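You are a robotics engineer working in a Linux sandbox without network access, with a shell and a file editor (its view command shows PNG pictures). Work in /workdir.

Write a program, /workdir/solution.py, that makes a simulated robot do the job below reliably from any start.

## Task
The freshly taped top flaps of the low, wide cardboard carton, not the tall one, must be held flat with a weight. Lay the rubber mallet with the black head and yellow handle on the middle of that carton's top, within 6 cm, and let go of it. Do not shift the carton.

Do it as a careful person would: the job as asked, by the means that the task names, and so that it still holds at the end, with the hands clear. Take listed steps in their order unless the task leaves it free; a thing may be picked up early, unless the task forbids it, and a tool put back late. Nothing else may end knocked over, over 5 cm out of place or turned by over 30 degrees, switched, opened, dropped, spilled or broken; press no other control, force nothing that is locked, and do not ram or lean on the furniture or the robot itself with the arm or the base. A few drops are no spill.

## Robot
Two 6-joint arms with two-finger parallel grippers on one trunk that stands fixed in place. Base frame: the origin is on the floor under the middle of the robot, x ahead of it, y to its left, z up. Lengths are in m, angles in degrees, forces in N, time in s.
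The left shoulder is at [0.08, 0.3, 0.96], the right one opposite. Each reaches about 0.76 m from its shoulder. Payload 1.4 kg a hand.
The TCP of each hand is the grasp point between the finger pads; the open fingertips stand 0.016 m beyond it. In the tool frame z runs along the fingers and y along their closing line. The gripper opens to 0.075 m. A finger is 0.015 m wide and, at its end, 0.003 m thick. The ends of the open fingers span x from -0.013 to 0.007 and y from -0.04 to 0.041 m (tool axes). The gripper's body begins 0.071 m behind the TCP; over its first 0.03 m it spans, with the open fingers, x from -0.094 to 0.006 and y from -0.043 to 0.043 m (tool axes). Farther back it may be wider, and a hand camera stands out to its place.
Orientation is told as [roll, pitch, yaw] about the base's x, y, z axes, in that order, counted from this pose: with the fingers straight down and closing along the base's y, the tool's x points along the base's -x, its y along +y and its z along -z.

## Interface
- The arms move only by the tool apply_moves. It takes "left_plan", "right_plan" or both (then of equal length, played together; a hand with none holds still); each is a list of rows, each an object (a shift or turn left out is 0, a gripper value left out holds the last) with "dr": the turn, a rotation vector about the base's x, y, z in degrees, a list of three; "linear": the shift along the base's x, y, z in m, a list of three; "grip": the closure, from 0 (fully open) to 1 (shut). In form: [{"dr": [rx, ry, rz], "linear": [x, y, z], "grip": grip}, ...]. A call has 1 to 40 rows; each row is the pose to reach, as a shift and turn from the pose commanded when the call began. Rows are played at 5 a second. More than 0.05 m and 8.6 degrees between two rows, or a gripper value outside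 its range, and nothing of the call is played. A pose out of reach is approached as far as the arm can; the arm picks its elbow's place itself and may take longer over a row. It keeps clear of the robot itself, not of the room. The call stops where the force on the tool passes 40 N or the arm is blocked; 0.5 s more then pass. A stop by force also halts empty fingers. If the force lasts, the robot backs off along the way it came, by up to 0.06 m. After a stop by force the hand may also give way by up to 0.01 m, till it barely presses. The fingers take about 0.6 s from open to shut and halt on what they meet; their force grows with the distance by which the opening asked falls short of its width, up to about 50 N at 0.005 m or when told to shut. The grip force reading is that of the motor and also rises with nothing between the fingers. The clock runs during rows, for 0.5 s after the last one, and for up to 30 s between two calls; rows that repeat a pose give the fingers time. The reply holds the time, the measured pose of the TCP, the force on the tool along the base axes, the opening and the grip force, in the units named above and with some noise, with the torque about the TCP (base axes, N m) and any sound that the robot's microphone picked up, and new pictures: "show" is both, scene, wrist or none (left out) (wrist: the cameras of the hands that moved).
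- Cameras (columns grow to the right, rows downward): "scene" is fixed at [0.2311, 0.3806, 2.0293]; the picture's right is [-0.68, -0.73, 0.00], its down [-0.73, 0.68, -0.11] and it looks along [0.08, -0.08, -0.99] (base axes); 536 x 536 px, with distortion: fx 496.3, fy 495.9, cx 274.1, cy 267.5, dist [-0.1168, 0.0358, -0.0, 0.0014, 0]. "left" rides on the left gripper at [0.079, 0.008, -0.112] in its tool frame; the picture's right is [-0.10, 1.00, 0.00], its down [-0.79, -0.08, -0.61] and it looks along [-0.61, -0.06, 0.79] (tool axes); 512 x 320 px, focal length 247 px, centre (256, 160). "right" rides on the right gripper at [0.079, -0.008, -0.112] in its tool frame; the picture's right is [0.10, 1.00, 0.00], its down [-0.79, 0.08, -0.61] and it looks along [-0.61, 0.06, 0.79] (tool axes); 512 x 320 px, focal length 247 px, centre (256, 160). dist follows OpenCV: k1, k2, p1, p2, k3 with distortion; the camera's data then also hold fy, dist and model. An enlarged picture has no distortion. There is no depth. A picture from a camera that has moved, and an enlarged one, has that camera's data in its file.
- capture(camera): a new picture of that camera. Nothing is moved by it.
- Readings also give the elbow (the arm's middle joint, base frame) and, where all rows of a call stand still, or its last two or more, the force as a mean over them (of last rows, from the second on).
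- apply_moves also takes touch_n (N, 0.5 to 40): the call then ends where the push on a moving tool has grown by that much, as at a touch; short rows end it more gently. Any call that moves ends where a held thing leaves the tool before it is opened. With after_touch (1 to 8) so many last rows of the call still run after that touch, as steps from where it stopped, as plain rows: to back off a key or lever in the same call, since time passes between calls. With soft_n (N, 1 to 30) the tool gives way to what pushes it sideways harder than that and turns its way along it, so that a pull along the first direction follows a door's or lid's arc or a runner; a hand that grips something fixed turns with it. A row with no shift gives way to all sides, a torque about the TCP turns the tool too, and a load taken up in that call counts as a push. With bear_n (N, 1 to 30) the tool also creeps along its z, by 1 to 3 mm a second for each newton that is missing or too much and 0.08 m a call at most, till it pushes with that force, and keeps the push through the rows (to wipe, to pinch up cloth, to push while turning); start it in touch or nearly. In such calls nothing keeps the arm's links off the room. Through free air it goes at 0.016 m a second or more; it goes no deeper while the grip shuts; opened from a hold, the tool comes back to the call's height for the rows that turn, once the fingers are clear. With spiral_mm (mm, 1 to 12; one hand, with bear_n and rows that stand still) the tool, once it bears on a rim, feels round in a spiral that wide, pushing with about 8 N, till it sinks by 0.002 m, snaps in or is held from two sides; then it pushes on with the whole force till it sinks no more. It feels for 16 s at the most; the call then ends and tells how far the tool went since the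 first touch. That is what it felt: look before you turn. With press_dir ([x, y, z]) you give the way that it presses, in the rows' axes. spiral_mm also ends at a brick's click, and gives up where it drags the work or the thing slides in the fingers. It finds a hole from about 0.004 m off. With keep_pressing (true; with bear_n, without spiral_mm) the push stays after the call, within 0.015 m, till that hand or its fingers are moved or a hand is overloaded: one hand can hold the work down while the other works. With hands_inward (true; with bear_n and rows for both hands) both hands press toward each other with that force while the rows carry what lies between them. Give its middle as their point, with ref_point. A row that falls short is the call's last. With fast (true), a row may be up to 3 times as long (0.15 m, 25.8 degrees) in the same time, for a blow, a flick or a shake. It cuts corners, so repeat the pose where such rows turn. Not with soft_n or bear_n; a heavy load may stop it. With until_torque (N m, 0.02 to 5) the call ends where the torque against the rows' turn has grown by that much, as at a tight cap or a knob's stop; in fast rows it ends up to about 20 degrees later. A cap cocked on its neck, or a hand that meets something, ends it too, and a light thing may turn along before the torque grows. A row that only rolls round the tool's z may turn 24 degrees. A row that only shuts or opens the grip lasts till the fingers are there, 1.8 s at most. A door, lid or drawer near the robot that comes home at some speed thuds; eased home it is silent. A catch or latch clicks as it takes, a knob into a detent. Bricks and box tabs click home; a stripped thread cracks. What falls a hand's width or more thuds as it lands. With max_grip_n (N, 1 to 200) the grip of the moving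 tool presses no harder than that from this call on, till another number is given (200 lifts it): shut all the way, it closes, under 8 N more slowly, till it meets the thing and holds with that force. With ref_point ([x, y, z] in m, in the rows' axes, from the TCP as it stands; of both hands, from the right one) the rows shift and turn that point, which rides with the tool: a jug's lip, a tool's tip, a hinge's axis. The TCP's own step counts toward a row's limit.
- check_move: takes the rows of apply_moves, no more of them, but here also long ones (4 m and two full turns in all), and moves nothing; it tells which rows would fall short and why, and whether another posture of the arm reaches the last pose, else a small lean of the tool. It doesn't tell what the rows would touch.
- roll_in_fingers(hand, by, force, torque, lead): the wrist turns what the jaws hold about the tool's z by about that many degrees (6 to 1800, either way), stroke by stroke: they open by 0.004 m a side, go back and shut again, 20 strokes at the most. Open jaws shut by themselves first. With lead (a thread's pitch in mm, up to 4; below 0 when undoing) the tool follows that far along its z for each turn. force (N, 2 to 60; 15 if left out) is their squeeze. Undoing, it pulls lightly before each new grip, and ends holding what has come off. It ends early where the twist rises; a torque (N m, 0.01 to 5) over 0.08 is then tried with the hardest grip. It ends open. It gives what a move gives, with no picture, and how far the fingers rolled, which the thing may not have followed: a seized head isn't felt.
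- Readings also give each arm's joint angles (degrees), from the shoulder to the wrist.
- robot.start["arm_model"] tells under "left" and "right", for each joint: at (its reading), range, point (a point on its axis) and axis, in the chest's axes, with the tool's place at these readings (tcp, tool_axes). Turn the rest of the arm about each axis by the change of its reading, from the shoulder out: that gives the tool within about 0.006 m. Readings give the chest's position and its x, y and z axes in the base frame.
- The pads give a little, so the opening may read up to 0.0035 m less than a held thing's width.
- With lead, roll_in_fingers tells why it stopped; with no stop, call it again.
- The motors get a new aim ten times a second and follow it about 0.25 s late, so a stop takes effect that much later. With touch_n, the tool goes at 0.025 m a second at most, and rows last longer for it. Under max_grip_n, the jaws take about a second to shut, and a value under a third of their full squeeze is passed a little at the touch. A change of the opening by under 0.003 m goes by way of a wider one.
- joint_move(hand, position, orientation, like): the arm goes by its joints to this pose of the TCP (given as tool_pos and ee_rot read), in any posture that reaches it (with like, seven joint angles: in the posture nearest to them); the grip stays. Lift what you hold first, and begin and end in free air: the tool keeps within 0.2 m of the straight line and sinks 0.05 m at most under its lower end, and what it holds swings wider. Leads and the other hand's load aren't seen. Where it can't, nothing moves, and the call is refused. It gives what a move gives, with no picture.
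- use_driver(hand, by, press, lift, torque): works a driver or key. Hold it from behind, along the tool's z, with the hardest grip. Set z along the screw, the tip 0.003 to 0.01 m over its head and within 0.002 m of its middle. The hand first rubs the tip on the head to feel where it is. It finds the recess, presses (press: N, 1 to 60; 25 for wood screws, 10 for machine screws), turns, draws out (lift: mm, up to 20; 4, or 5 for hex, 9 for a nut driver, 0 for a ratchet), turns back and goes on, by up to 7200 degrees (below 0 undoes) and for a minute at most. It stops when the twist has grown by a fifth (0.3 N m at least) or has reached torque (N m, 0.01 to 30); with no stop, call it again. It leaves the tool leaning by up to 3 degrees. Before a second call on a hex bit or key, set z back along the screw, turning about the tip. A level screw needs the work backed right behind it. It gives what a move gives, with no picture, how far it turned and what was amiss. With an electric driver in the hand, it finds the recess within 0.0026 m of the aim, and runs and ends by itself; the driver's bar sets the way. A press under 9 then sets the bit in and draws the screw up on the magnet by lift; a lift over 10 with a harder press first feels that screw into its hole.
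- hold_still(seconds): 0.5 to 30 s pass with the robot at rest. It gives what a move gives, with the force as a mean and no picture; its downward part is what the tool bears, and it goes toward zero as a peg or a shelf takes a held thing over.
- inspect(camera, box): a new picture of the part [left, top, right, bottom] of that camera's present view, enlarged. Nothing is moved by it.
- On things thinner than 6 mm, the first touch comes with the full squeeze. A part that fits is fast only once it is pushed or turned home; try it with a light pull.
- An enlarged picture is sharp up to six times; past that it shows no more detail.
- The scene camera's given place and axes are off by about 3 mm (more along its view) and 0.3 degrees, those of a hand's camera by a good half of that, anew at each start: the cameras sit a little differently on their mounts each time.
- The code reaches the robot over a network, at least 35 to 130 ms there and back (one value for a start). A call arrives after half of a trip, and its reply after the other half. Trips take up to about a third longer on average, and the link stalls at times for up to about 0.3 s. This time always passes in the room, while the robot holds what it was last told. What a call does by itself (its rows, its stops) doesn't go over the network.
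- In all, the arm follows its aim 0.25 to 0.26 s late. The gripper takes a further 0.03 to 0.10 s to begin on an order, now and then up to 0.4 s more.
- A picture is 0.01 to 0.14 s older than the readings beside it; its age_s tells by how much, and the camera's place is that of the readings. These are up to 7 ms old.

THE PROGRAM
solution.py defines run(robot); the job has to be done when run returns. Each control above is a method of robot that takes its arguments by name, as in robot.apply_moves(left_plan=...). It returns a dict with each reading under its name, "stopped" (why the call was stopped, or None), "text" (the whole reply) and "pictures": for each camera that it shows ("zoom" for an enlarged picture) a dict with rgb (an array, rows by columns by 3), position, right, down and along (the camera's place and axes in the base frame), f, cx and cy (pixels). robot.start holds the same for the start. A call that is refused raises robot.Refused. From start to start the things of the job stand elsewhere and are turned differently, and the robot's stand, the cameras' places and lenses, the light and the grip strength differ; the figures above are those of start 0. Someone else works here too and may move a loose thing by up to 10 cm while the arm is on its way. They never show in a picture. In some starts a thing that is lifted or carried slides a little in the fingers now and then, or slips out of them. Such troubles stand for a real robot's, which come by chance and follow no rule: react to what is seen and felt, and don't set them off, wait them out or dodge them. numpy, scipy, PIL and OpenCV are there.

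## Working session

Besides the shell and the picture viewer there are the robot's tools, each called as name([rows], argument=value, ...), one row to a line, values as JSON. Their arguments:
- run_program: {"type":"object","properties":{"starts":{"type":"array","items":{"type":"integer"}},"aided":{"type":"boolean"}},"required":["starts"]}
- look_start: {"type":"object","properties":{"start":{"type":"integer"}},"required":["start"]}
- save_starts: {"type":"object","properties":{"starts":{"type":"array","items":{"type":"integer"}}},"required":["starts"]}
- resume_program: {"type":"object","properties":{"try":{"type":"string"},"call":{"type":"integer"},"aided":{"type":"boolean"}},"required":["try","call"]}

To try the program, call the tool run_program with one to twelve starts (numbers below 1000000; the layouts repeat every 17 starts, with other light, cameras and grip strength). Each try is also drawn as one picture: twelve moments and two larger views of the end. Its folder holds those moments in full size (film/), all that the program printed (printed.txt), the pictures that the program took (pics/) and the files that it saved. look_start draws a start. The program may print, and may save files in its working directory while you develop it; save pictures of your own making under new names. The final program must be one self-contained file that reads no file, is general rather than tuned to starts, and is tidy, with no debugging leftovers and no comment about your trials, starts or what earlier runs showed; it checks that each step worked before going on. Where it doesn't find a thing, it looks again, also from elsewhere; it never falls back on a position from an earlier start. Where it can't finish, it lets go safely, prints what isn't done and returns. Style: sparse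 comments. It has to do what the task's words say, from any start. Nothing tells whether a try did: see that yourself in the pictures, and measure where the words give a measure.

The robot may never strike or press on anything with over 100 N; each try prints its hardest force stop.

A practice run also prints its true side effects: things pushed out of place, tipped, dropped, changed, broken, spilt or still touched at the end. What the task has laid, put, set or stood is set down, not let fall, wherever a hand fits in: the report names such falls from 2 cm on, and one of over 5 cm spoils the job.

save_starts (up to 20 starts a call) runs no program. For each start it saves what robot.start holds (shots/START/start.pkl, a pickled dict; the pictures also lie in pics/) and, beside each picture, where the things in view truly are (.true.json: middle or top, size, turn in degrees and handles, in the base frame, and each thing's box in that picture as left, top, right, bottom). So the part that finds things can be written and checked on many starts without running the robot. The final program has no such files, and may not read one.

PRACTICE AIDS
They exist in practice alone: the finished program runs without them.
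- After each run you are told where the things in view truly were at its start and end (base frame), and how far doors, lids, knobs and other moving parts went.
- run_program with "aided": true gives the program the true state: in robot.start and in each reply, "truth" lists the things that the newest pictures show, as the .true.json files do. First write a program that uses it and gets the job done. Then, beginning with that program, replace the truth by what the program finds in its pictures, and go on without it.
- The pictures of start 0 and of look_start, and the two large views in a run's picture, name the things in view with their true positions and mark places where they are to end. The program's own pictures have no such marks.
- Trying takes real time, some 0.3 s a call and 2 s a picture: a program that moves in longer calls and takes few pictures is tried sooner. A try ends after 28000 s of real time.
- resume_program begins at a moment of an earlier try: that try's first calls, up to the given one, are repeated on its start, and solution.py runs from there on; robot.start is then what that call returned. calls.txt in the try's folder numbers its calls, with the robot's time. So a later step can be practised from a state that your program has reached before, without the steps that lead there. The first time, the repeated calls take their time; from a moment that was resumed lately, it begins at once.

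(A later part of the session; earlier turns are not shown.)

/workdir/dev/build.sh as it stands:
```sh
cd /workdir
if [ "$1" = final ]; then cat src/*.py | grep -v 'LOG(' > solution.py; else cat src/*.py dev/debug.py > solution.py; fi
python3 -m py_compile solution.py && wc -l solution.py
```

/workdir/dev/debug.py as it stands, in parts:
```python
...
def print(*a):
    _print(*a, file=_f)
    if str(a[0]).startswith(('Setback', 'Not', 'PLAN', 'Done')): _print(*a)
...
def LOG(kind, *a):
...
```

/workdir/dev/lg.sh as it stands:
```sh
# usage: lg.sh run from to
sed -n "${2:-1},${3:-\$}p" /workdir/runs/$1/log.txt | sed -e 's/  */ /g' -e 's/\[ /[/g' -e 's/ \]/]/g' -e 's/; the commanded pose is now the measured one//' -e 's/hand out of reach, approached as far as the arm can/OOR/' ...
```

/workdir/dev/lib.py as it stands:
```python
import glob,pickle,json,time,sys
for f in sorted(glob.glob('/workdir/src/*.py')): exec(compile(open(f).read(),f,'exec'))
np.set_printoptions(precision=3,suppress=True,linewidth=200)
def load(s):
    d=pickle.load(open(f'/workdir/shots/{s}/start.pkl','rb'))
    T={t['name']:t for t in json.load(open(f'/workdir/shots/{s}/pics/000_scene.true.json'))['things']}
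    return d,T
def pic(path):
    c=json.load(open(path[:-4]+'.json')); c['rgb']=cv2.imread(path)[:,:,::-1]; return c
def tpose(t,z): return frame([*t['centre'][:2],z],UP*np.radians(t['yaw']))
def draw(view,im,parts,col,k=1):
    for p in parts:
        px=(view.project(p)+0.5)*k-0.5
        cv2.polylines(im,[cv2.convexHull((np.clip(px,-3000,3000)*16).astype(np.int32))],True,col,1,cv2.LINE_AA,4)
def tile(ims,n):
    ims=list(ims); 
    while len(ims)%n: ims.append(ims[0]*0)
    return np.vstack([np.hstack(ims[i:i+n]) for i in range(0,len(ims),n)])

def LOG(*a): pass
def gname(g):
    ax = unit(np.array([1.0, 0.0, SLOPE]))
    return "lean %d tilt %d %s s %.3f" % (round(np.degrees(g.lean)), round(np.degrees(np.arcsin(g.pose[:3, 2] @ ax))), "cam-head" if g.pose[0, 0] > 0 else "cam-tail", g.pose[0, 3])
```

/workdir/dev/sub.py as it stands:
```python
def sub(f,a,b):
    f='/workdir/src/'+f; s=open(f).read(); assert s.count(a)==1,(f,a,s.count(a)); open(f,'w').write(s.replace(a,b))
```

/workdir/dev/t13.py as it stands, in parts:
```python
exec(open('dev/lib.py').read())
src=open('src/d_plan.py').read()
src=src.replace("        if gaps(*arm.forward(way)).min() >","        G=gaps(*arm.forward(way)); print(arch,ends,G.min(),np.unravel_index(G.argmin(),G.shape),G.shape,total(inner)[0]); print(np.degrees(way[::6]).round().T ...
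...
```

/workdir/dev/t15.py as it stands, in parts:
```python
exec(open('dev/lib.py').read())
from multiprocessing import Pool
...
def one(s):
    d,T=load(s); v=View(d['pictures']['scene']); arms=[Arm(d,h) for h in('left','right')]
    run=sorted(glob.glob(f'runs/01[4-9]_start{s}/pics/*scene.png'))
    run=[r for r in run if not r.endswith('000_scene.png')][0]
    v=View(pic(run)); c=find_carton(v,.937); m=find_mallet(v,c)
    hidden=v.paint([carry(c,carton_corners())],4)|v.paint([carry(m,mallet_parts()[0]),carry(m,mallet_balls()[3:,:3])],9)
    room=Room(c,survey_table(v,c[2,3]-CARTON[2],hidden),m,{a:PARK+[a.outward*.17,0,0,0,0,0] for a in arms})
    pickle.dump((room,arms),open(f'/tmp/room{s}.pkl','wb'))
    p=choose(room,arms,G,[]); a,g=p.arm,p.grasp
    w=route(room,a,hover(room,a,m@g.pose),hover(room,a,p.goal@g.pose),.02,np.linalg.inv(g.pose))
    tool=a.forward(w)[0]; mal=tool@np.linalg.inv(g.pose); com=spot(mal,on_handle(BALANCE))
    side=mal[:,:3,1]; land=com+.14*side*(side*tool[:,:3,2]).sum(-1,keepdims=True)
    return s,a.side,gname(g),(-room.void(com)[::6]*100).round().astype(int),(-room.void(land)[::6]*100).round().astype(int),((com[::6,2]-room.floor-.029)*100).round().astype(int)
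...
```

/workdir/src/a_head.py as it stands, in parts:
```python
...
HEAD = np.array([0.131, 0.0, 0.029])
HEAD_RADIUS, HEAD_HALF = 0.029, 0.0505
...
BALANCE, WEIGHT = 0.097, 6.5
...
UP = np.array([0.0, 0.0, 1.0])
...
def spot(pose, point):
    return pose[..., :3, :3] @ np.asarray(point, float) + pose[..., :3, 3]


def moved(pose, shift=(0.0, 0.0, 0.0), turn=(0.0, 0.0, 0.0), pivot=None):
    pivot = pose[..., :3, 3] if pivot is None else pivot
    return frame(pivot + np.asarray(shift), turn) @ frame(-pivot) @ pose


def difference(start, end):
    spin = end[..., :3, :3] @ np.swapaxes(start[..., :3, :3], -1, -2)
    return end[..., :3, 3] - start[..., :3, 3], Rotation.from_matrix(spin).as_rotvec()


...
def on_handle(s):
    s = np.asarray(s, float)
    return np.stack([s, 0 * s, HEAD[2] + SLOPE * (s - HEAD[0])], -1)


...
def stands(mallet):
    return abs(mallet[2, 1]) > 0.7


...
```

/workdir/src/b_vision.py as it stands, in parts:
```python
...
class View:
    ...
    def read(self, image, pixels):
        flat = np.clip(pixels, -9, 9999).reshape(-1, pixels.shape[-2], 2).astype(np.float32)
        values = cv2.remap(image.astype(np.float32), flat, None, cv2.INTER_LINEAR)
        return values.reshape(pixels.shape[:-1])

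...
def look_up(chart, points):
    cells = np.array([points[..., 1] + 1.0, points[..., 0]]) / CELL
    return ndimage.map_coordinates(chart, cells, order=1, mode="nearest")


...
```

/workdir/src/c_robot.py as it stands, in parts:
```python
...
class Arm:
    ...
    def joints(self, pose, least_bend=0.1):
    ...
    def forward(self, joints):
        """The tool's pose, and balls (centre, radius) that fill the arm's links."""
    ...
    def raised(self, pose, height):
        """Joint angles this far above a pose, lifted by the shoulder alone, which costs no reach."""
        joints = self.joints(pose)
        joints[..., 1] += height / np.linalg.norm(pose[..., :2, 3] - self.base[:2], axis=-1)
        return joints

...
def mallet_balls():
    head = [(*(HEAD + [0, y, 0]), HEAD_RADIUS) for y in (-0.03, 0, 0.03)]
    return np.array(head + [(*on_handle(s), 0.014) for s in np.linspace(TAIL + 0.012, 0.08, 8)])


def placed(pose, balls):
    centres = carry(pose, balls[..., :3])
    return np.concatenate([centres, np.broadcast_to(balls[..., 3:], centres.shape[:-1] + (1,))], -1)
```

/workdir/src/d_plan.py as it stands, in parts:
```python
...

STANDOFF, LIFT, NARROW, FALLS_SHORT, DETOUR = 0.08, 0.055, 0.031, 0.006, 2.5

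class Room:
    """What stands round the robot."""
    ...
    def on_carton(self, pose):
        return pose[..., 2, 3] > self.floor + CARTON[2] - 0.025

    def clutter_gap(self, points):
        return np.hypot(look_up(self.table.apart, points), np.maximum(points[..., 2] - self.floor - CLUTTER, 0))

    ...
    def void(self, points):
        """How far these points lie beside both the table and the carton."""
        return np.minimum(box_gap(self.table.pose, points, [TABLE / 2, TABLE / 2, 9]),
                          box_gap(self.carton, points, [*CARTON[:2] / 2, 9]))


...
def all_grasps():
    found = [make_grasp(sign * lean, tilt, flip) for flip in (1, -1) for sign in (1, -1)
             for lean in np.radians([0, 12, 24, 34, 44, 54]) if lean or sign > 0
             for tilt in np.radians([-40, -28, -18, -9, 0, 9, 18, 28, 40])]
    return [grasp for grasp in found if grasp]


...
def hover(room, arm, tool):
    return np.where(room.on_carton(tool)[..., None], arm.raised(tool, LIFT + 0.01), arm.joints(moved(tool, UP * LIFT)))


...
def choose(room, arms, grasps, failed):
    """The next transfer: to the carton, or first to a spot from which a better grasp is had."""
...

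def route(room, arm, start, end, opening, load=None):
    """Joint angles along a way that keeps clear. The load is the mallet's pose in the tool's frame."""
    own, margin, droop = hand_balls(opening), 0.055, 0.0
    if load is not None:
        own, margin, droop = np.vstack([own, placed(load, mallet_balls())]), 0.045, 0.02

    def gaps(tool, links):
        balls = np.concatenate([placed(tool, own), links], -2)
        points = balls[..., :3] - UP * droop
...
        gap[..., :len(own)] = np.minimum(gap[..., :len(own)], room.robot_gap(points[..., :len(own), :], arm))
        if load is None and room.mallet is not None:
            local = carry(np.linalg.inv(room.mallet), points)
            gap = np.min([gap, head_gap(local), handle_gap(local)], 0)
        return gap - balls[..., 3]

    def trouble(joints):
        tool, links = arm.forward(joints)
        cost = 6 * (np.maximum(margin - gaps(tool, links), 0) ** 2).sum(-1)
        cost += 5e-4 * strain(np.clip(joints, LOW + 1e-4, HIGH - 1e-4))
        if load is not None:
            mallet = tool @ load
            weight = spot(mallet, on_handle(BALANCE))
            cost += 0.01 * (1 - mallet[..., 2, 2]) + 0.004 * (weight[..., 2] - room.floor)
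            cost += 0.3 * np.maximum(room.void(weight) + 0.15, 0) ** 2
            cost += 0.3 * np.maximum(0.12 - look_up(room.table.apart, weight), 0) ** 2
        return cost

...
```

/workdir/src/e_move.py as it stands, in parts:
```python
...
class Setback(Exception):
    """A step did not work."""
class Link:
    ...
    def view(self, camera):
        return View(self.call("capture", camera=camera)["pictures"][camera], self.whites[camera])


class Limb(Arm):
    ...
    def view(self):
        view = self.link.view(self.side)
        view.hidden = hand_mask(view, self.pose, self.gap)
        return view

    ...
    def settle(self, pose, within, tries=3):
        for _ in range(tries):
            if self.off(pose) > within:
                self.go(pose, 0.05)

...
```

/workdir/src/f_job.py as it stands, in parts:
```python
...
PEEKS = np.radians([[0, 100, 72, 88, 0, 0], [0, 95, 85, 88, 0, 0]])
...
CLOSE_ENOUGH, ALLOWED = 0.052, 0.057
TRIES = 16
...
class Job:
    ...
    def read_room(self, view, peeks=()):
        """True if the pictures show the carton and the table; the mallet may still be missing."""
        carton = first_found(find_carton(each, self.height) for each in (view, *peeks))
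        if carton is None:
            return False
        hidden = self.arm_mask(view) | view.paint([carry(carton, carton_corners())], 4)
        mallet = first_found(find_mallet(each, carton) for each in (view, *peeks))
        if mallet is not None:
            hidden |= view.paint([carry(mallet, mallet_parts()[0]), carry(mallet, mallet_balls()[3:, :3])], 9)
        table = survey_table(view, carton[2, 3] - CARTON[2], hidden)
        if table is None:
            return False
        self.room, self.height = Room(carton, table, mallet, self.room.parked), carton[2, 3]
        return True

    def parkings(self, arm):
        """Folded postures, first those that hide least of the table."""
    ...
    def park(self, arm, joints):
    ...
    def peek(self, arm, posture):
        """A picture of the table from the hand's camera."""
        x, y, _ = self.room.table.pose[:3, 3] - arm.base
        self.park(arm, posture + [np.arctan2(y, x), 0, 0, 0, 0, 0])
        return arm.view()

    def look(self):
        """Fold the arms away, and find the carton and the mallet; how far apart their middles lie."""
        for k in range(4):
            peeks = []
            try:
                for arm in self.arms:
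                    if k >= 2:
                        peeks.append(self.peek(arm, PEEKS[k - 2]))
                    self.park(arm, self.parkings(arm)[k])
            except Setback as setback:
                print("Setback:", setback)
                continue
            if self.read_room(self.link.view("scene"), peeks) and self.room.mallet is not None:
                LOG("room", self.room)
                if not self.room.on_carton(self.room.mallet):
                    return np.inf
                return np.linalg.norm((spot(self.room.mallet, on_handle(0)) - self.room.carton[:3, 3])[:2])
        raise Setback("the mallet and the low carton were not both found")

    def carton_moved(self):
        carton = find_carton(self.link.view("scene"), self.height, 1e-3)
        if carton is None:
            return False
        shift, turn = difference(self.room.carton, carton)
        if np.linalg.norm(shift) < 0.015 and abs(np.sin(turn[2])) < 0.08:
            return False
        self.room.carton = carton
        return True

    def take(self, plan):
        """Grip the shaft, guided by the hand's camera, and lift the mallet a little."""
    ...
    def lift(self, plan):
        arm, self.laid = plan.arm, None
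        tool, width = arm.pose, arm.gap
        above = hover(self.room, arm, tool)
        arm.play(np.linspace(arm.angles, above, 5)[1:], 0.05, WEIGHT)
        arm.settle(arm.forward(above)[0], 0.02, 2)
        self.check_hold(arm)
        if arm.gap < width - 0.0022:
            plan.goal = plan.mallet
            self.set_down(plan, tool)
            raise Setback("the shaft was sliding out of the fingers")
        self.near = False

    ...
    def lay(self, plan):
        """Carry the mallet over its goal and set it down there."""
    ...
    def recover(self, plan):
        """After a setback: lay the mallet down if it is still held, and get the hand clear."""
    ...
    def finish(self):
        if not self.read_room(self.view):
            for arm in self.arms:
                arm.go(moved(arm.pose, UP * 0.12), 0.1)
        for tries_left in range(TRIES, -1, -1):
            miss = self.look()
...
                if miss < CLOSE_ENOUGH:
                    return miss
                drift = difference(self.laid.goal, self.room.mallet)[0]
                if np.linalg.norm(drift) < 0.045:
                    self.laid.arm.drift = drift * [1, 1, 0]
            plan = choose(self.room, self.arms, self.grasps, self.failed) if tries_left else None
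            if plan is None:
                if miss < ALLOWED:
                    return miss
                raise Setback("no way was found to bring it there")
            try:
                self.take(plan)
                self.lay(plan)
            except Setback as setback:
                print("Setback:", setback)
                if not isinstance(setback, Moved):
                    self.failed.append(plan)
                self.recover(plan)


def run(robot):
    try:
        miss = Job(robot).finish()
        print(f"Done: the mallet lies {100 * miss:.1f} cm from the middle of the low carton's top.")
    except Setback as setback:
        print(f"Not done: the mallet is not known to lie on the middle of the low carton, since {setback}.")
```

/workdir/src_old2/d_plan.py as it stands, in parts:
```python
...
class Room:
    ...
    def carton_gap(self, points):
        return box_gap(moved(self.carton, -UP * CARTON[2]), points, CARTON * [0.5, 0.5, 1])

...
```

```bash
cd /workdir && python3 - <<'EOF'
exec(open('dev/sub.py').read())
P='d_plan.py'
sub(P,'''        gap = np.min([points[..., 2] - room.floor, carton_gap(room.carton, points), room.clutter_gap(points)], 0)
''','''        above = balls[..., 2] - room.floor + droop / 2
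        gap = np.min([above, carton_gap(room.carton, points), room.clutter_gap(points)], 0)
''')
sub(P,'''            weight = spot(mallet, on_handle(BALANCE))
            cost += 0.01 * (1 - mallet[..., 2, 2]) + 0.004 * (weight[..., 2] - room.floor)
            cost += 0.3 * np.maximum(room.void(weight) + 0.15, 0) ** 2
            cost += 0.3 * np.maximum(0.12 - look_up(room.table.apart, weight), 0) ** 2
''','''            height = spot(mallet, on_handle(BALANCE))[..., 2] - room.floor - HEAD_RADIUS
            cost += 0.01 * (1 - mallet[..., 2, 2]) + height * (0.004 + 0.15 * hazard(room, mallet, tool))
''')
sub(P,'''def route(room''','''def hazard(room, mallet, tool):
    """How near to an edge or another thing the mallet would land, should it slide off the fingers."""
    side = mallet[..., :3, 1]
    slide = 0.07 * side * (side * tool[..., :3, 2]).sum(-1, keepdims=True)
    landing = spot(mallet, on_handle(BALANCE)) + slide
    return (np.maximum(room.void(landing) / 0.15 + 1, 0) ** 2
            + np.maximum(1 - look_up(room.table.apart, landing) / 0.12, 0) ** 2)


def route(room''')
sub(P,'''    return np.where(room.on_carton(tool)[..., None], arm.raised(tool, LIFT + 0.01), arm.joints(moved(tool, UP * LIFT)))''',
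'''    return np.where(room.on_carton(tool)[..., None], arm.raised(tool, 2 * LIFT), arm.joints(moved(tool, UP * LIFT)))''')
sub(P,'0.08, 0.055, 0.031','0.08, 0.033, 0.031')
EOF
cat > dev/t16.py <<'EOF'
exec(open('dev/lib.py').read())
from multiprocessing import Pool
import os
G=all_grasps()
def one(s):
    room,arms=pickle.load(open(f'/tmp/room{s}.pkl','rb')); m=room.mallet
    f=f'/tmp/plan{s}.pkl'
    if not os.path.exists(f) or 'new' in sys.argv:
        p=choose(room,arms,G,[]); pickle.dump((arms.index(p.arm),p.grasp,p.goal),open(f,'wb'))
    k,g,goal=pickle.load(open(f,'rb')); a=arms[k]
    t0=time.process_time()
    w=route(room,a,hover(room,a,m@g.pose),hover(room,a,goal@g.pose),.02,np.linalg.inv(g.pose))
    if w is None: return s,'NO WAY'
    tool=a.forward(w)[0]; mal=tool@np.linalg.inv(g.pose); com=spot(mal,on_handle(BALANCE))
    side=mal[:,:3,1]; land=com+.07*side*(side*tool[:,:3,2]).sum(-1,keepdims=True)
    h=com[:,2]-room.floor-.029; e=-room.void(land); b=placed(mal,mallet_balls())
    at=[int(e[np.argmax(h>x)]*100) if h.max()>x else -99 for x in(.02,.04,.055,.08,.12,.17)]
    return s,a.side,gname(g)[:26],'edge at h 2,4,5.5,8,12,17:',at,'carton gap %.3f floor %.3f top %.2f tilt %d len %.2f'%((carton_gap(room.carton,b[...,:3])-b[...,3]).min(),(b[...,2]-b[...,3]).min()-room.floor,h.max(),np.degrees(np.arccos(mal[:,2,2].min())),np.linalg.norm(np.diff(com,axis=0),axis=1).sum()),'%.1fs'%(time.process_time()-t0)
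with Pool(2) as p:
    for r in p.imap(one,range(17)): print(*r)
EOF
time python3 dev/t16.py
```

```text
0 left lean 0 tilt 28 cam-tail s  edge at h 2,4,5.5,8,12,17: [6, 11, 13, 14, 16, 17] carton gap 0.032 floor 0.031 top 0.22 tilt 8 len 0.53 3.8s
1 left lean 54 tilt 0 cam-head s  edge at h 2,4,5.5,8,12,17: [9, 11, 12, 14, 15, 17] carton gap 0.044 floor 0.031 top 0.20 tilt 15 len 0.39 4.4s
2 left lean -24 tilt 0 cam-head s edge at h 2,4,5.5,8,12,17: [12, 13, 14, 15, 16, 19] carton gap 0.051 floor 0.031 top 0.21 tilt 8 len 0.44 4.7s
3 left lean -54 tilt -18 cam-head edge at h 2,4,5.5,8,12,17: [14, 12, 11, 11, 11, 13] carton gap 0.031 floor 0.030 top 0.21 tilt 15 len 0.55 4.5s
4 left lean -34 tilt -9 cam-head  edge at h 2,4,5.5,8,12,17: [6, 9, 11, 14, 15, 16] carton gap 0.047 floor 0.031 top 0.20 tilt 7 len 0.55 4.0s
5 left lean 34 tilt 0 cam-head s  edge at h 2,4,5.5,8,12,17: [0, 5, 7, 8, 11, 14] carton gap 0.042 floor 0.030 top 0.20 tilt 27 len 0.38 4.5s
6 right lean 44 tilt -9 cam-head s edge at h 2,4,5.5,8,12,17: [1, 5, 7, 7, 9, 13] carton gap 0.053 floor 0.029 top 0.21 tilt 14 len 0.45 2.8s
7 right lean 44 tilt 18 cam-head s edge at h 2,4,5.5,8,12,17: [14, 12, 13, 13, 14, 17] carton gap 0.017 floor 0.031 top 0.21 tilt 8 len 0.43 4.3s
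8 left lean 24 tilt 28 cam-tail s edge at h 2,4,5.5,8,12,17: [8, 10, 11, 12, 12, 13] carton gap 0.042 floor 0.031 top 0.20 tilt 6 len 0.35 3.6s
9 left lean 12 tilt -28 cam-head  edge at h 2,4,5.5,8,12,17: [3, 8, 9, 11, 12, 14] carton gap 0.040 floor 0.025 top 0.22 tilt 19 len 0.45 4.3s
10 left lean -12 tilt -9 cam-head  edge at h 2,4,5.5,8,12,17: [12, 13, 13, 14, 14, 16] carton gap 0.045 floor 0.031 top 0.21 tilt 11 len 0.44 3.9s
11 left lean -54 tilt -18 cam-head edge at h 2,4,5.5,8,12,17: [2, 9, 12, 14, 17, 19] carton gap 0.053 floor 0.030 top 0.21 tilt 14 len 0.53 4.1s
12 right lean 44 tilt 18 cam-head s edge at h 2,4,5.5,8,12,17: [10, 11, 13, 14, 16, 18] carton gap 0.041 floor 0.031 top 0.21 tilt 15 len 0.41 4.8s
13 left lean 0 tilt -40 cam-head s edge at h 2,4,5.5,8,12,17: [10, 10, 11, 11, 11, 12] carton gap 0.041 floor 0.031 top 0.21 tilt 18 len 0.47 3.3s
14 left lean 12 tilt -9 cam-head s edge at h 2,4,5.5,8,12,17: [2, 5, 7, 10, 12, -99] carton gap 0.042 floor 0.031 top 0.16 tilt 28 len 0.37 4.0s
15 right lean 0 tilt 28 cam-tail s  edge at h 2,4,5.5,8,12,17: [18, -99, -99, -99, -99, -99] carton gap 0.040 floor 0.031 top 0.04 tilt 8 len 0.11 4.3s
16 right lean -54 tilt -18 cam-head edge at h 2,4,5.5,8,12,17: [2, 7, 10, 11, 14, 14] carton gap 0.047 floor 0.031 top 0.21 tilt 14 len 0.42 2.7s
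real	1m17.776s
user	2m25.588s
sys	0m0.838s
```

```bash
cd /workdir && python3 - <<'EOF'
exec(open('dev/sub.py').read())
J='f_job.py'
s=open('src/'+J).read()
a=s.index('    def look(self):'); b=s.index('    def carton_moved(self):')
s=s[:a]+'''    def look(self, k):
        """Find the carton and the mallet with the arms folded away; for a higher k, from elsewhere."""
        peeks = []
        try:
            for arm in self.arms:
                if k >= 2:
                    peeks.append(self.peek(arm, PEEKS[k - 2]))
                self.park(arm, self.parkings(arm)[k])
        except Setback as setback:
            print("Setback:", setback)
            return False
        return self.read_room(self.link.view("scene"), peeks) and self.room.mallet is not None

    def next_transfer(self):
        """The plan for what the pictures show, or None if the mallet lies where it should."""
        trouble = "the mallet and the low carton were not both found"
        for k in range(4):
            if not self.look(k):
                continue
            LOG("room", self.room)
            miss = self.room.miss()
            if self.laid and np.isfinite(miss) and not stands(self.room.mallet):
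                if miss < CLOSE_ENOUGH:
                    return None
                drift = difference(self.laid.goal, self.room.mallet)[0]
                if np.linalg.norm(drift) < 0.045:
                    self.laid.arm.drift = drift * [1, 1, 0]
            plan = choose(self.room, self.arms, self.grasps, self.failed)
            if plan is not None or miss < ALLOWED:
                return plan
            trouble = "no way was found to bring it there"
        raise Setback(trouble)

'''+s[b:]
a=s.index('        for tries_left in'); b=s.index('def run(robot):')
s=s[:a]+'''        plan = self.next_transfer()
        for _ in range(TRIES):
            if plan is None:
                break
            try:
                self.take(plan)
                self.lay(plan)
            except Setback as setback:
                print("Setback:", setback)
                if not isinstance(setback, Moved):
                    self.failed.append(plan)
                self.recover(plan)
            plan = self.next_transfer()
        if self.room.miss() >= ALLOWED:
            raise Setback(f"{TRIES} tries did not bring it there")
        return self.room.miss()


'''+s[b:]
open('src/'+J,'w').write(s)
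sub(J,'''        self.room, self.height = Room(carton, table, mallet, self.room.parked), carton[2, 3]
''','''        self.room, self.height = Room(carton, table, mallet, self.room.parked), carton[2, 3]
        if mallet is not None and self.room.void(spot(mallet, HEAD)) > 0.08:
            self.room.mallet = None
''')
sub(J,'arm.settle(arm.forward(above)[0], 0.02, 2)','arm.settle(arm.forward(above)[0], 0.013, 2)')
sub('d_plan.py','''    def clutter_gap(self''','''    def miss(self):
        """How far the mallet's middle lies from the carton's; infinite unless it is on top."""
        if not self.on_carton(self.mallet):
            return np.inf
        return np.linalg.norm((spot(self.mallet, on_handle(0)) - self.carton[:3, 3])[:2])

    def clutter_gap(self''')
EOF
sh dev/build.sh
```

```text
1288 solution.py
```

run_program(starts=[5,6,9,11,14,15,16,32,41,49,7,42], aided=true)

```text
start 5: the program ran to its end; ended at 98 s after 42 calls; force stops 0; side effects: none; picture: runs/023_start5/film.png
truly, at the start (base frame, m): rubber mallet middle [0.408, -0.131, 0.819], turned 149.0 degrees; carton middle [0.648, 0.077, 0.859], turned -56.0 degrees; tape measure middle [0.652, -0.298, 0.823], turned -135.0 degrees
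truly, at the end (base frame, m): rubber mallet middle [0.646, 0.103, 0.956], turned -109.0 degrees; carton middle [0.648, 0.077, 0.859], turned -56.0 degrees
PLAN left lean 34 tilt 0 cam-head s 0.087 cost 2.8 roll 0 [0.649 0.097 0.918] -108
Done: the mallet lies 2.6 cm from the middle of the low carton's top.

start 6: the program ran to its end; ended at 92 s after 33 calls; force stops 0; side effects: none; picture: runs/023_start6/film.png
truly, at the start (base frame, m): rubber mallet middle [0.747, -0.318, 0.819], turned -132.0 degrees; carton middle [0.592, -0.002, 0.859], turned -102.0 degrees
truly, at the end (base frame, m): rubber mallet middle [0.596, 0.03, 0.956], turned -101.0 degrees; carton middle [0.592, -0.002, 0.859], turned -102.0 degrees
PLAN right lean 44 tilt -9 cam-head s 0.081 cost 4.3 roll 0 [0.599 0.031 0.928] -100
Done: the mallet lies 3.3 cm from the middle of the low carton's top.

start 9: the program ran to its end; ended at 91 s after 34 calls; force stops 0; side effects: none; picture: runs/023_start9/film.png
truly, at the start (base frame, m): rubber mallet middle [0.457, -0.202, 0.819], turned 140.0 degrees; carton middle [0.665, 0.105, 0.859], turned 44.0 degrees; tape measure middle [0.65, -0.297, 0.823], turned -135.0 degrees
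truly, at the end (base frame, m): rubber mallet middle [0.646, 0.109, 0.956], turned -173.0 degrees; carton middle [0.665, 0.105, 0.859], turned 44.0 degrees
PLAN left lean 12 tilt -28 cam-head s 0.075 cost 5.1 roll 0 [0.646 0.117 0.927] -172
Done: the mallet lies 1.9 cm from the middle of the low carton's top.

start 11: the program ran to its end; ended at 91 s after 36 calls; force stops 0; side effects: none; picture: runs/023_start11/film.png
truly, at the start (base frame, m): rubber mallet middle [0.525, -0.093, 0.819], turned 128.0 degrees; carton middle [0.803, 0.081, 0.859], turned -59.0 degrees; tape measure middle [0.813, -0.318, 0.823], turned -135.0 degrees
truly, at the end (base frame, m): rubber mallet middle [0.781, 0.072, 0.956], turned 97.0 degrees; carton middle [0.803, 0.081, 0.859], turned -59.0 degrees
PLAN left lean -54 tilt -18 cam-head s 0.075 cost 9.0 roll 9 [0.787 0.072 0.924] 96
Done: the mallet lies 2.4 cm from the middle of the low carton's top.

start 14: the program ran to its end; ended at 172 s after 72 calls; force stops 0; side effects: none; picture: runs/023_start14/film.png
truly, at the start (base frame, m): rubber mallet middle [0.379, 0.0, 0.819], turned 97.0 degrees; carton middle [0.684, -0.165, 0.859], turned 72.0 degrees; tape measure middle [0.416, -0.35, 0.823], turned 180.0 degrees
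truly, at the end (base frame, m): rubber mallet middle [0.699, -0.136, 0.956], turned -99.0 degrees; carton middle [0.684, -0.165, 0.859], turned 72.0 degrees; tape measure middle [0.416, -0.35, 0.823], turned 180.0 degrees
PLAN left lean 12 tilt -9 cam-head s 0.085 cost 6.1 roll 0 [0.48  0.    0.788] -120
PLAN right lean 44 tilt 0 cam-head s 0.087 cost 2.5 roll 0 [ 0.697 -0.137  0.925] -100
Done: the mallet lies 3.3 cm from the middle of the low carton's top.

start 15: the program ran to its end; ended at 159 s after 66 calls; force stops 0; side effects: none; picture: runs/023_start15/film.png
truly, at the start (base frame, m): rubber mallet middle [0.489, -0.066, 0.819], turned -7.0 degrees; carton middle [0.804, 0.081, 0.859], turned -40.0 degrees; tape measure middle [0.79, -0.27, 0.823], turned -135.0 degrees
truly, at the end (base frame, m): rubber mallet middle [0.763, 0.079, 0.956], turned 85.0 degrees; carton middle [0.804, 0.081, 0.859], turned -40.0 degrees
PLAN right lean 0 tilt 28 cam-tail s 0.075 cost 13.2 roll 0 [ 0.529 -0.124  0.787] 108
PLAN left lean -54 tilt -9 cam-head s 0.081 cost 7.8 roll 9 [0.779 0.083 0.928] 88
Done: the mallet lies 4.0 cm from the middle of the low carton's top.

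start 16: the program ran to its end; ended at 106 s after 40 calls; force stops 0; side effects: none; picture: runs/023_start16/film.png
truly, at the start (base frame, m): rubber mallet middle [0.487, -0.132, 0.819], turned 140.0 degrees; carton middle [0.783, 0.019, 0.859], turned 127.0 degrees; tape measure middle [0.742, -0.317, 0.823], turned -135.0 degrees
truly, at the end (base frame, m): rubber mallet middle [0.765, -0.001, 0.956], turned 143.0 degrees; carton middle [0.783, 0.019, 0.859], turned 127.0 degrees
PLAN right lean -54 tilt -18 cam-head s 0.075 cost 10.8 roll 9 [ 0.763 -0.004  0.921] 136
Setback: something has been moved
PLAN right lean -54 tilt -18 cam-head s 0.075 cost 10.5 roll 9 [ 0.763 -0.004  0.921] 136
Done: the mallet lies 2.6 cm from the middle of the low carton's top.

start 32: the program ran to its end; ended at 388 s after 173 calls; force stops 0; side effects: none; picture: runs/023_start32/film.png
truly, at the start (base frame, m): rubber mallet middle [0.489, -0.066, 0.819], turned -7.0 degrees; carton middle [0.804, 0.081, 0.859], turned -40.0 degrees; tape measure middle [0.79, -0.27, 0.823], turned -135.0 degrees
truly, at the end (base frame, m): rubber mallet middle [0.783, 0.082, 0.94], turned 83.0 degrees; carton middle [0.804, 0.081, 0.859], turned -40.0 degrees
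PLAN right lean -12 tilt 28 cam-tail s 0.073 cost 13.4 roll 0 [ 0.55  -0.135  0.788] 108
Setback: the fingers do not hold the shaft
PLAN right lean 0 tilt 28 cam-tail s 0.075 cost 13.8 roll 0 [ 0.508 -0.092  0.788] 108
PLAN left lean -54 tilt -9 cam-head s 0.081 cost 7.9 roll 9 [0.781 0.089 0.929] 88
Setback: stopped in row 9 (left hand): the held thing left the tool; the commanded pose is now the measured one
PLAN left lean 12 tilt -18 cam-head s 0.081 cost 13.5 roll 0 [ 0.508 -0.092  0.788] 132
PLAN left lean -54 tilt -18 cam-head s 0.075 cost 8.8 roll 9 [0.782 0.074 0.929] 96
Setback: stopped in row 2 (left hand): the held thing left the tool; the commanded pose is now the measured one
PLAN left lean -44 tilt -9 cam-head s 0.081 cost 9.5 roll 20 [0.78  0.089 0.934] 89
Done: the mallet lies 2.0 cm from the middle of the low carton's top.

start 41: the program ran to its end; ended at 212 s after 82 calls; force stops 0; side effects: none; picture: runs/023_start41/film.png
truly, at the start (base frame, m): rubber mallet middle [0.523, -0.141, 0.819], turned -45.0 degrees; carton middle [0.631, 0.062, 0.859], turned -43.0 degrees; tape measure middle [0.742, -0.318, 0.823], turned -135.0 degrees
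truly, at the end (base frame, m): rubber mallet middle [0.627, 0.084, 0.956], turned -68.0 degrees; carton middle [0.631, 0.062, 0.859], turned -43.0 degrees
PLAN right lean 34 tilt 28 cam-head s 0.081 cost 7.1 roll 10 [0.61  0.069 0.925] -40
Setback: the hand's camera does not show the mallet
PLAN right lean 44 tilt 9 cam-head s 0.085 cost 4.1 roll 0 [0.612 0.071 0.921] -48
Setback: stopped in row 7 (right hand): the arm was blocked; the commanded pose is now the measured one
Setback: stopped in row 15 (right hand): the arm was blocked; the commanded pose is now the measured one
PLAN right lean 54 tilt 9 cam-head s 0.085 cost 5.2 roll 0 [0.621 0.094 0.921] -68
Done: the mallet lies 2.2 cm from the middle of the low carton's top.

start 49: the program ran to its end; ended at 159 s after 65 calls; force stops 0; side effects: none; picture: runs/023_start49/film.png
truly, at the start (base frame, m): rubber mallet middle [0.489, -0.066, 0.819], turned -7.0 degrees; carton middle [0.804, 0.081, 0.859], turned -40.0 degrees; tape measure middle [0.79, -0.27, 0.823], turned -135.0 degrees
truly, at the end (base frame, m): rubber mallet middle [0.779, 0.071, 0.956], turned 99.0 degrees; carton middle [0.804, 0.081, 0.859], turned -40.0 degrees
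PLAN right lean -12 tilt 28 cam-tail s 0.073 cost 14.8 roll 0 [ 0.582 -0.166  0.787] 108
PLAN left lean -54 tilt -28 cam-head s 0.065 cost 11.4 roll 9 [0.79  0.071 0.928] 100
Done: the mallet lies 2.7 cm from the middle of the low carton's top.

start 7: the program ran to its end; ended at 118 s after 39 calls; force stops 0; side effects: none; picture: runs/023_start7/film.png
truly, at the start (base frame, m): rubber mallet middle [0.523, -0.141, 0.819], turned -45.0 degrees; carton middle [0.631, 0.062, 0.859], turned -43.0 degrees; tape measure middle [0.742, -0.318, 0.823], turned -135.0 degrees
truly, at the end (base frame, m): rubber mallet middle [0.597, 0.048, 0.956], turned -31.0 degrees; carton middle [0.631, 0.062, 0.859], turned -43.0 degrees
PLAN right lean 44 tilt 18 cam-head s 0.083 cost 5.1 roll 0 [0.61  0.065 0.927] -40
Setback: the hand's camera does not show the mallet
PLAN right lean 24 tilt 28 cam-tail s 0.069 cost 8.3 roll 20 [0.608 0.063 0.936] -33
Done: the mallet lies 3.7 cm from the middle of the low carton's top.

start 42: the program ran to its end; ended at 198 s after 76 calls; force stops 1, the hardest at 40 N; side effects: none; picture: runs/023_start42/film.png
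truly, at the start (base frame, m): rubber mallet middle [0.389, 0.016, 0.818], turned -42.0 degrees; carton middle [0.62, 0.176, 0.859], turned 149.0 degrees; tape measure middle [0.652, -0.158, 0.823], turned -135.0 degrees
truly, at the end (base frame, m): rubber mallet middle [0.585, 0.155, 0.956], turned -62.0 degrees; carton middle [0.62, 0.176, 0.859], turned 149.0 degrees; tape measure middle [0.652, -0.158, 0.823], turned -135.0 degrees
PLAN right lean 54 tilt 0 cam-head s 0.087 cost 4.7 roll 0 [0.591 0.154 0.923] -60
Setback: stopped in row 2 (right hand): the force on the tool passed its limit at 40 N (the readings are from after the stop); the commanded pose is now the measured one
PLAN left lean 24 tilt 28 cam-tail s 0.069 cost 5.4 roll 0 [0.615 0.199 0.923] -100
Setback: stopped in row 11 (left hand): the held thing left the tool; the commanded pose is now the measured one
PLAN right lean 54 tilt 0 cam-head s 0.087 cost 5.4 roll 0 [0.591 0.154 0.923] -60
Done: the mallet lies 4.1 cm from the middle of the low carton's top.
```

```bash
cd /workdir && python3 dev/rep.py 023; python3 dev/slips.py 023 2>/dev/null; sh dev/lg.sh 023_start41 16 80 200
```

```text
023_start11 car [0. 0. 1.] Fmax 20.0 sight min [0.51 0.98 0.94] held (0.0194, 0.0208) rel ['z0.956 t2'] stops 0 OOR 0 snd 0
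023_start14 car [0. 0. 1.] Fmax 15.0 sight min [0.67 0.65 0.62] held (0.0202, 0.0234) rel ['z0.819 t0', 'z0.956 t0'] stops 0 OOR 1 snd 0
023_start15 car [0. 0. 1.] Fmax 17.0 sight min [0.6  0.99 0.89] held (0.02, 0.0229) rel ['z0.819 t0', 'z0.956 t0'] stops 0 OOR 0 snd 0
023_start16 car [0. 0. 1.] Fmax 18.0 sight min [0.47 0.73 0.79] held (0.0201, 0.0207) rel ['z0.956 t0'] stops 0 OOR 0 snd 0
023_start32 car [0. 0. 0.] Fmax 20.0 sight min [0.62 0.86 0.93] held (0.0135, 0.0242) rel ['z0.847 t3', 'z0.819 t0', 'z0.819 t2', 'z0.940 t173'] stops 5 OOR 0 snd 0
023_start41 car [0. 0. 0.] Fmax 19.0 sight min [ 0.11 -0.03  0.07] held (0.0186, 0.0205) rel ['z0.821 t5', 'z0.958 t5'] stops 4 OOR 1 snd 0
023_start42 car [0. 0. 1.] Fmax 21.0 sight min [0.7  0.66 0.91] held (0.0196, 0.0231) rel ['z0.956 t0'] stops 4 OOR 0 snd 0
023_start49 car [0. 0. 1.] Fmax 13.0 sight min [0.65 0.98 0.89] held (0.0201, 0.0237) rel ['z0.819 t0', 'z0.956 t0'] stops 0 OOR 0 snd 0
023_start5 car [0. 0. 1.] Fmax 19.0 sight min [0.76 0.79 0.96] held (0.0217, 0.0223) rel ['z0.956 t0'] stops 0 OOR 1 snd 0
023_start6 car [0. 0. 1.] Fmax 13.0 sight min [0.7  0.92 0.88] held (0.0207, 0.0215) rel ['z0.957 t0'] stops 0 OOR 0 snd 0
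023_start7 car [0. 0. 1.] Fmax 18.0 sight min [0.2  0.52 0.43] held (0.0216, 0.0233) rel ['z0.956 t0'] stops 0 OOR 0 snd 0
023_start9 car [0. 0. 1.] Fmax 16.0 sight min [0.73 0.95 0.94] held (0.0234, 0.0238) rel ['z0.956 t0'] stops 0 OOR 0 snd 0
023_start32 right lean -12 tilt 28 cam-tail      lift tool z [ 0.49 -0.24 -0.84] fall 0.04 along -0.00 across -0.00 G ['53.9', '0.1'] [] 12
023_start32 left lean -54 tilt -9 cam-head       carry tool z [ 0.8  -0.42 -0.42] fall 0.21 along 0.03 across -0.05 G ['53.9', '41.5'] ['9'] 13
023_start32 left lean -54 tilt -18 cam-head      carry tool z [ 0.81 -0.15 -0.57] fall 0.15 along 0.05 across -0.08 G ['53.8', '38.0', '37.7'] ['2'] 18
023_start42 left lean 24 tilt 28 cam-tail        lift tool z [ 0.66 -0.18 -0.73] fall 0.06 along -0.02 across 0.01 G ['58.0', '44.5'] ['11'] 11
ROOM carton [0.632 0.066 0.921] 138 mallet [0.449 -0.092 0.786] -45 flat
PLAN right lean 44 tilt 9 cam-head s 0.085 cost 4.1 roll 0 [0.612 0.071 0.921] -48
 9 t61 r n2 [0 0 0] [0 0 0] -> [332 -343 1034] [2 -40 -10] F [1 0 0] gap 0.041 lag [-1 1 1] q [0.1 0.3 0. 0.2 0.1 0.2] 
 10 t70 r n28 [124 162 -163] [-77 -18 110] -> [457 -180 877] [-44 10 128] F [2 0 3] gap 0.041 lag [-2 0 -5] q [0.2 -0.6 0.5 -0.6 -0.2 -0.4] 
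 11 capture right
 SIGHT ag 0.67 y 0.93 d 0.96 shift [-7. 3. 24.] turn [2. 0.2 -1.4]
 12 capture scene
 13 t72 r n4 [20 18 1] [3 -2 -2] -> [472 -164 873] [-47 10 127] F [-5 -3 3] gap 0.041 lag [3 2 -1] q [0.1 -0.8 -0.3 -1. 0. 0.2] 
 14 capture right
 SIGHT ag 0.70 y 0.88 d 0.96 shift [-1. 0. -1.] turn [0.9 -0.6 -0.3]
 15 t74 r n4 [17 11 -22] [0 -1 0] -> [489 -153 852] [-48 10 126] F [-5 -2 2] gap 0.041 lag [3 1 -1] q [0.1 -0.8 -0.6 -0.4 -0.1 0.2] 
 16 capture right
 SIGHT ag 0.80 y 0.83 d 0.96 shift [-1. -2. -2.] turn [0.6 -0.1 -0.1]
 17 t75 r n3 [4 2 -10] [0 0 0] -> [494 -150 841] [-48 10 126] F [-4 -2 2] gap 0.041 lag [2 0 -1] q [0. -0.6 -0.3 -0.9 -0.3 0.3] 
 18 t76 r n3 [7 3 -6] [0 0 0] -> [500 -147 837] [-48 10 126] F [-3 -2 4] gap 0.041 lag [3 1 -3] q [-0. -1. -0.6 -0.7 -0. 0.] 
 19 t77 r n2 [1 2 -4] [0 0 1] -> [501 -148 836] [-48 10 126] F [-10 -4 9] gap 0.041 lag [3 4 -6] q [0.1 -1.6 -1.1 -0.2 0.5 -0.2] 
 20 capture right
 SIGHT ag 0.77 y 0.76 d 0.96 shift [1. -2. -2.] turn [0.8 -0.3 -0.]
 21 t79 r n2 [0 0 0] [0 0 0] -> [502 -146 834] [-48 10 126] F [-5 -1 5] gap 0.031 lag [2 2 -3] q [-0. -0.9 -0.4 -0.6 0.6 -0.3] 
 T rub [0.45, -0.093, 0.819] yaw -46.0 tilt 0 z [0.79, 0.848]
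 22 t80 r n3 [-4 -2 -10] [1 0 0] -> [502 -147 833] [-50 10 126] F [-6 -2 10] gap 0.0307 lag [-2 1 -12] q [-0.1 -1.6 -0.4 0.3 0.7 0.1] 
 23 t81 r n2 [0 0 0] [0 0 0] -> [503 -146 832] [-50 10 126] F [-4 1 7] gap 0.0203 lag [-3 0 -11] q [-0. -1.2 -0.4 1.1 0.4 0.1] 
 T rub [0.45, -0.093, 0.819] yaw -45.0 tilt 0 z [0.79, 0.848]
 24 t84 r n12 [22 8 89] [3 -9 0] -> [500 -146 865] [-49 10 126] F [3 0 -8] gap 0.0203 lag [22 8 45] q [-0. 2.1 -1.9 -4.4 -0.5 -0.7] 
 T rub [0.445, -0.094, 0.849] yaw -45.0 tilt 1 z [0.816, 0.882]
 25 t90 r n12 [82 -32 120] [2 3 -7] -> [587 -173 988] [-49 6 119] F [-8 -4 -7] gap 0.0205 lag [17 3 42] q [-0. 1.1 -2.1 -4.2 -0.6 -1.1] 
 T rub [0.541, -0.113, 0.979] yaw -52.0 tilt 6 z [0.932, 1.025]
 26 t92 r n8 [54 81 28] [-3 -1 1] -> [645 -93 1015] [-48 9 122] F [-3 -1 -6] gap 0.0205 lag [13 4 43] q [0.1 1.2 -2. -4.1 -1.1 -0.8] 
 T rub [0.596, -0.037, 0.999] yaw -50.0 tilt 6 z [0.961, 1.037]
 27 t94 r n7 [20 101 -1] [0 -3 4] -> [664 4 987] [-47 10 126] F [-14 -8 -9] gap 0.0205 lag [14 7 69] q [0.4 1.8 -3.6 -5.4 -2.1 -1.3] stopped in row 7 (right hand): the arm was blocked
 T rub [0.606, 0.052, 0.964] yaw -46.0 tilt 8 z [0.926, 1.002]
Setback: stopped in row 7 (right hand): the arm was blocked
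 28 t98 r n15 [-16 -9 82] [3 -6 0] -> [639 -6 1006] [-43 8 127] F [1 1 -2] gap 0.0205 lag [9 1 64] q [0. 5. 2.2 -7.3 -1.6 -1.2] stopped in row 15 (right hand): the arm was blocked
 T rub [0.583, 0.044, 0.992] yaw -46.0 tilt 11 z [0.946, 1.038]
Setback: stopped in row 15 (right hand): the arm was blocked
 29 t102 r n15 [-12 -8 112] [5 -10 0] -> [634 -9 1096] [-52 10 125] F [-2 -1 -8] gap 0.02 lag [-7 -5 22] q [0. 5.3 6.4 -3.8 -0.2 -0.2] 
 T rub [0.578, 0.041, 1.074] yaw -46.0 tilt 6 z [1.04, 1.109]
 30 t107 r n10 [-5 -107 -90] [-2 7 -4] -> [622 -119 1007] [-44 7 122] F [8 4 -3] gap 0.02 lag [0 -2 21] q [-0.2 2.5 1.4 -2. 0.1 -0.8] 
 T rub [0.571, -0.059, 0.997] yaw -51.0 tilt 14 z [0.944, 1.049]
 31 t110 r n11 [-56 -71 -81] [-3 7 0] -> [560 -192 942] [-39 5 122] F [1 0 -4] gap 0.0197 lag [5 0 5] q [-0.1 -0.2 -0.6 -0.6 -0.3 -1.5] 
 T rub [0.509, -0.132, 0.94] yaw -51.0 tilt 21 z [0.875, 1.004]
 32 t113 r n10 [-49 39 -111] [-2 -6 6] -> [511 -158 844] [-45 11 128] F [5 0 -4] gap 0.0197 lag [5 4 -8] q [0.4 -2.4 -1.6 -0.4 -0.6 -0.8] 
 T rub [0.455, -0.107, 0.832] yaw -44.0 tilt 14 z [0.788, 0.875]
 33 capture scene
 34 t115 r n7 [-3 9 -34] [3 1 1] -> [523 -148 838] [-50 12 127] F [-1 0 2] gap 0.0197 lag [-10 4 -37] q [0.2 -4.4 -1.6 3.1 1.8 -0.3] 
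 T rub [0.468, -0.098, 0.824] yaw -44.0 tilt 9 z [0.785, 0.863]
 35 t117 r n4 [-14 -11 -3] [-2 3 -1] -> [519 -149 839] [-49 12 127] F [2 0 -2] gap 0.0197 lag [-19 -6 -41] q [-0.1 -3.1 -0.8 6.2 0.8 0.5] 
 T rub [0.464, -0.099, 0.824] yaw -44.0 tilt 10 z [0.785, 0.864]
 36 t118 r n1 [-2 -1 -2] [0 0 0] -> [519 -150 839] [-49 12 127] F [4 2 -3] gap 0.0197 lag [-21 -5 -43] q [0.1 -3.2 -0.7 6.4 0.7 0.6] 
 T rub [0.463, -0.099, 0.825] yaw -44.0 tilt 10 z [0.785, 0.864]
 37 t118 r n1 [-2 -1 -3] [0 1 0] -> [519 -151 839] [-49 12 127] F [3 1 -3] gap 0.0197 lag [-22 -6 -45] q [0.1 -3.5 -0.7 6.6 0.7 0.7] 
 38 t119 r n1 [-2 -1 -3] [0 1 0] -> [519 -151 838] [-49 12 127] F [2 1 -2] gap 0.0197 lag [-24 -6 -47] q [0.2 -3.6 -0.8 7.3 0.7 0.8] 
 39 t121 r n5 [0 0 0] [0 0 0] -> [517 -151 836] [-48 11 128] F [2 2 -2] gap 0.0204 lag [-22 -6 -45] q [0.1 -3.6 -0.9 6.7 0.5 0.6] 
 T rub [0.461, -0.1, 0.822] yaw -44.0 tilt 8 z [0.782, 0.861]
 40 t122 r n3 [8 3 11] [1 -2 0] -> [516 -151 835] [-48 11 128] F [1 1 -2] gap 0.0204 lag [-13 -3 -33] q [0.1 -3.1 -1.1 4.5 0.4 0.3] 
 T rub [0.46, -0.101, 0.821] yaw -44.0 tilt 5 z [0.785, 0.857]
 41 t122 r n1 [-2 -1 -4] [0 1 0] -> [515 -151 834] [-48 11 128] F [2 0 0] gap 0.0204 lag [-15 -4 -37] q [0.1 -3.4 -1.1 4.9 0.4 0.3] 
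 42 t124 r n2 [0 0 0] [0 0 0] -> [519 -148 841] [-50 11 128] F [0 0 0] gap 0.0503 lag [-18 -7 -43] q [0. -3.7 -1.1 6.3 -0. 0.3] 
 T rub [0.458, -0.103, 0.819] yaw -44.0 tilt 0 z [0.79, 0.848]
 43 t126 r n9 [-3 -7 42] [2 -5 1] -> [506 -158 861] [-51 12 127] F [3 2 -3] gap 0.0505 lag [-9 -4 -21] q [-0.3 -1.7 0.1 2.4 0.5 -0.6] 
 T rub [0.457, -0.103, 0.819] yaw -44.0 tilt 0 z [0.79, 0.848]
 44 t127 r n4 [-17 -13 13] [0 1 0] -> [492 -171 884] [-52 12 127] F [4 1 -2] gap 0.0503 lag [-12 -4 -31] q [-0.1 -2.6 -0.5 4.4 0.1 -0.6] 
 45 t129 r n4 [-3 -4 29] [-1 1 0] -> [485 -178 908] [-50 11 128] F [-1 1 -4] gap 0.0503 lag [-8 -2 -26] q [0.4 -2.7 -0.7 3.5 -0.7 -0.2] 
 46 t138 r n29 [-156 -171 128] [75 20 -111] -> [333 -345 1038] [-4 -36 -10] F [3 0 0] gap 0.0503 lag [-12 -5 -29] q [-6.7 5.7 11. -7.9 9.6 -4.6] 
 47 capture scene
```

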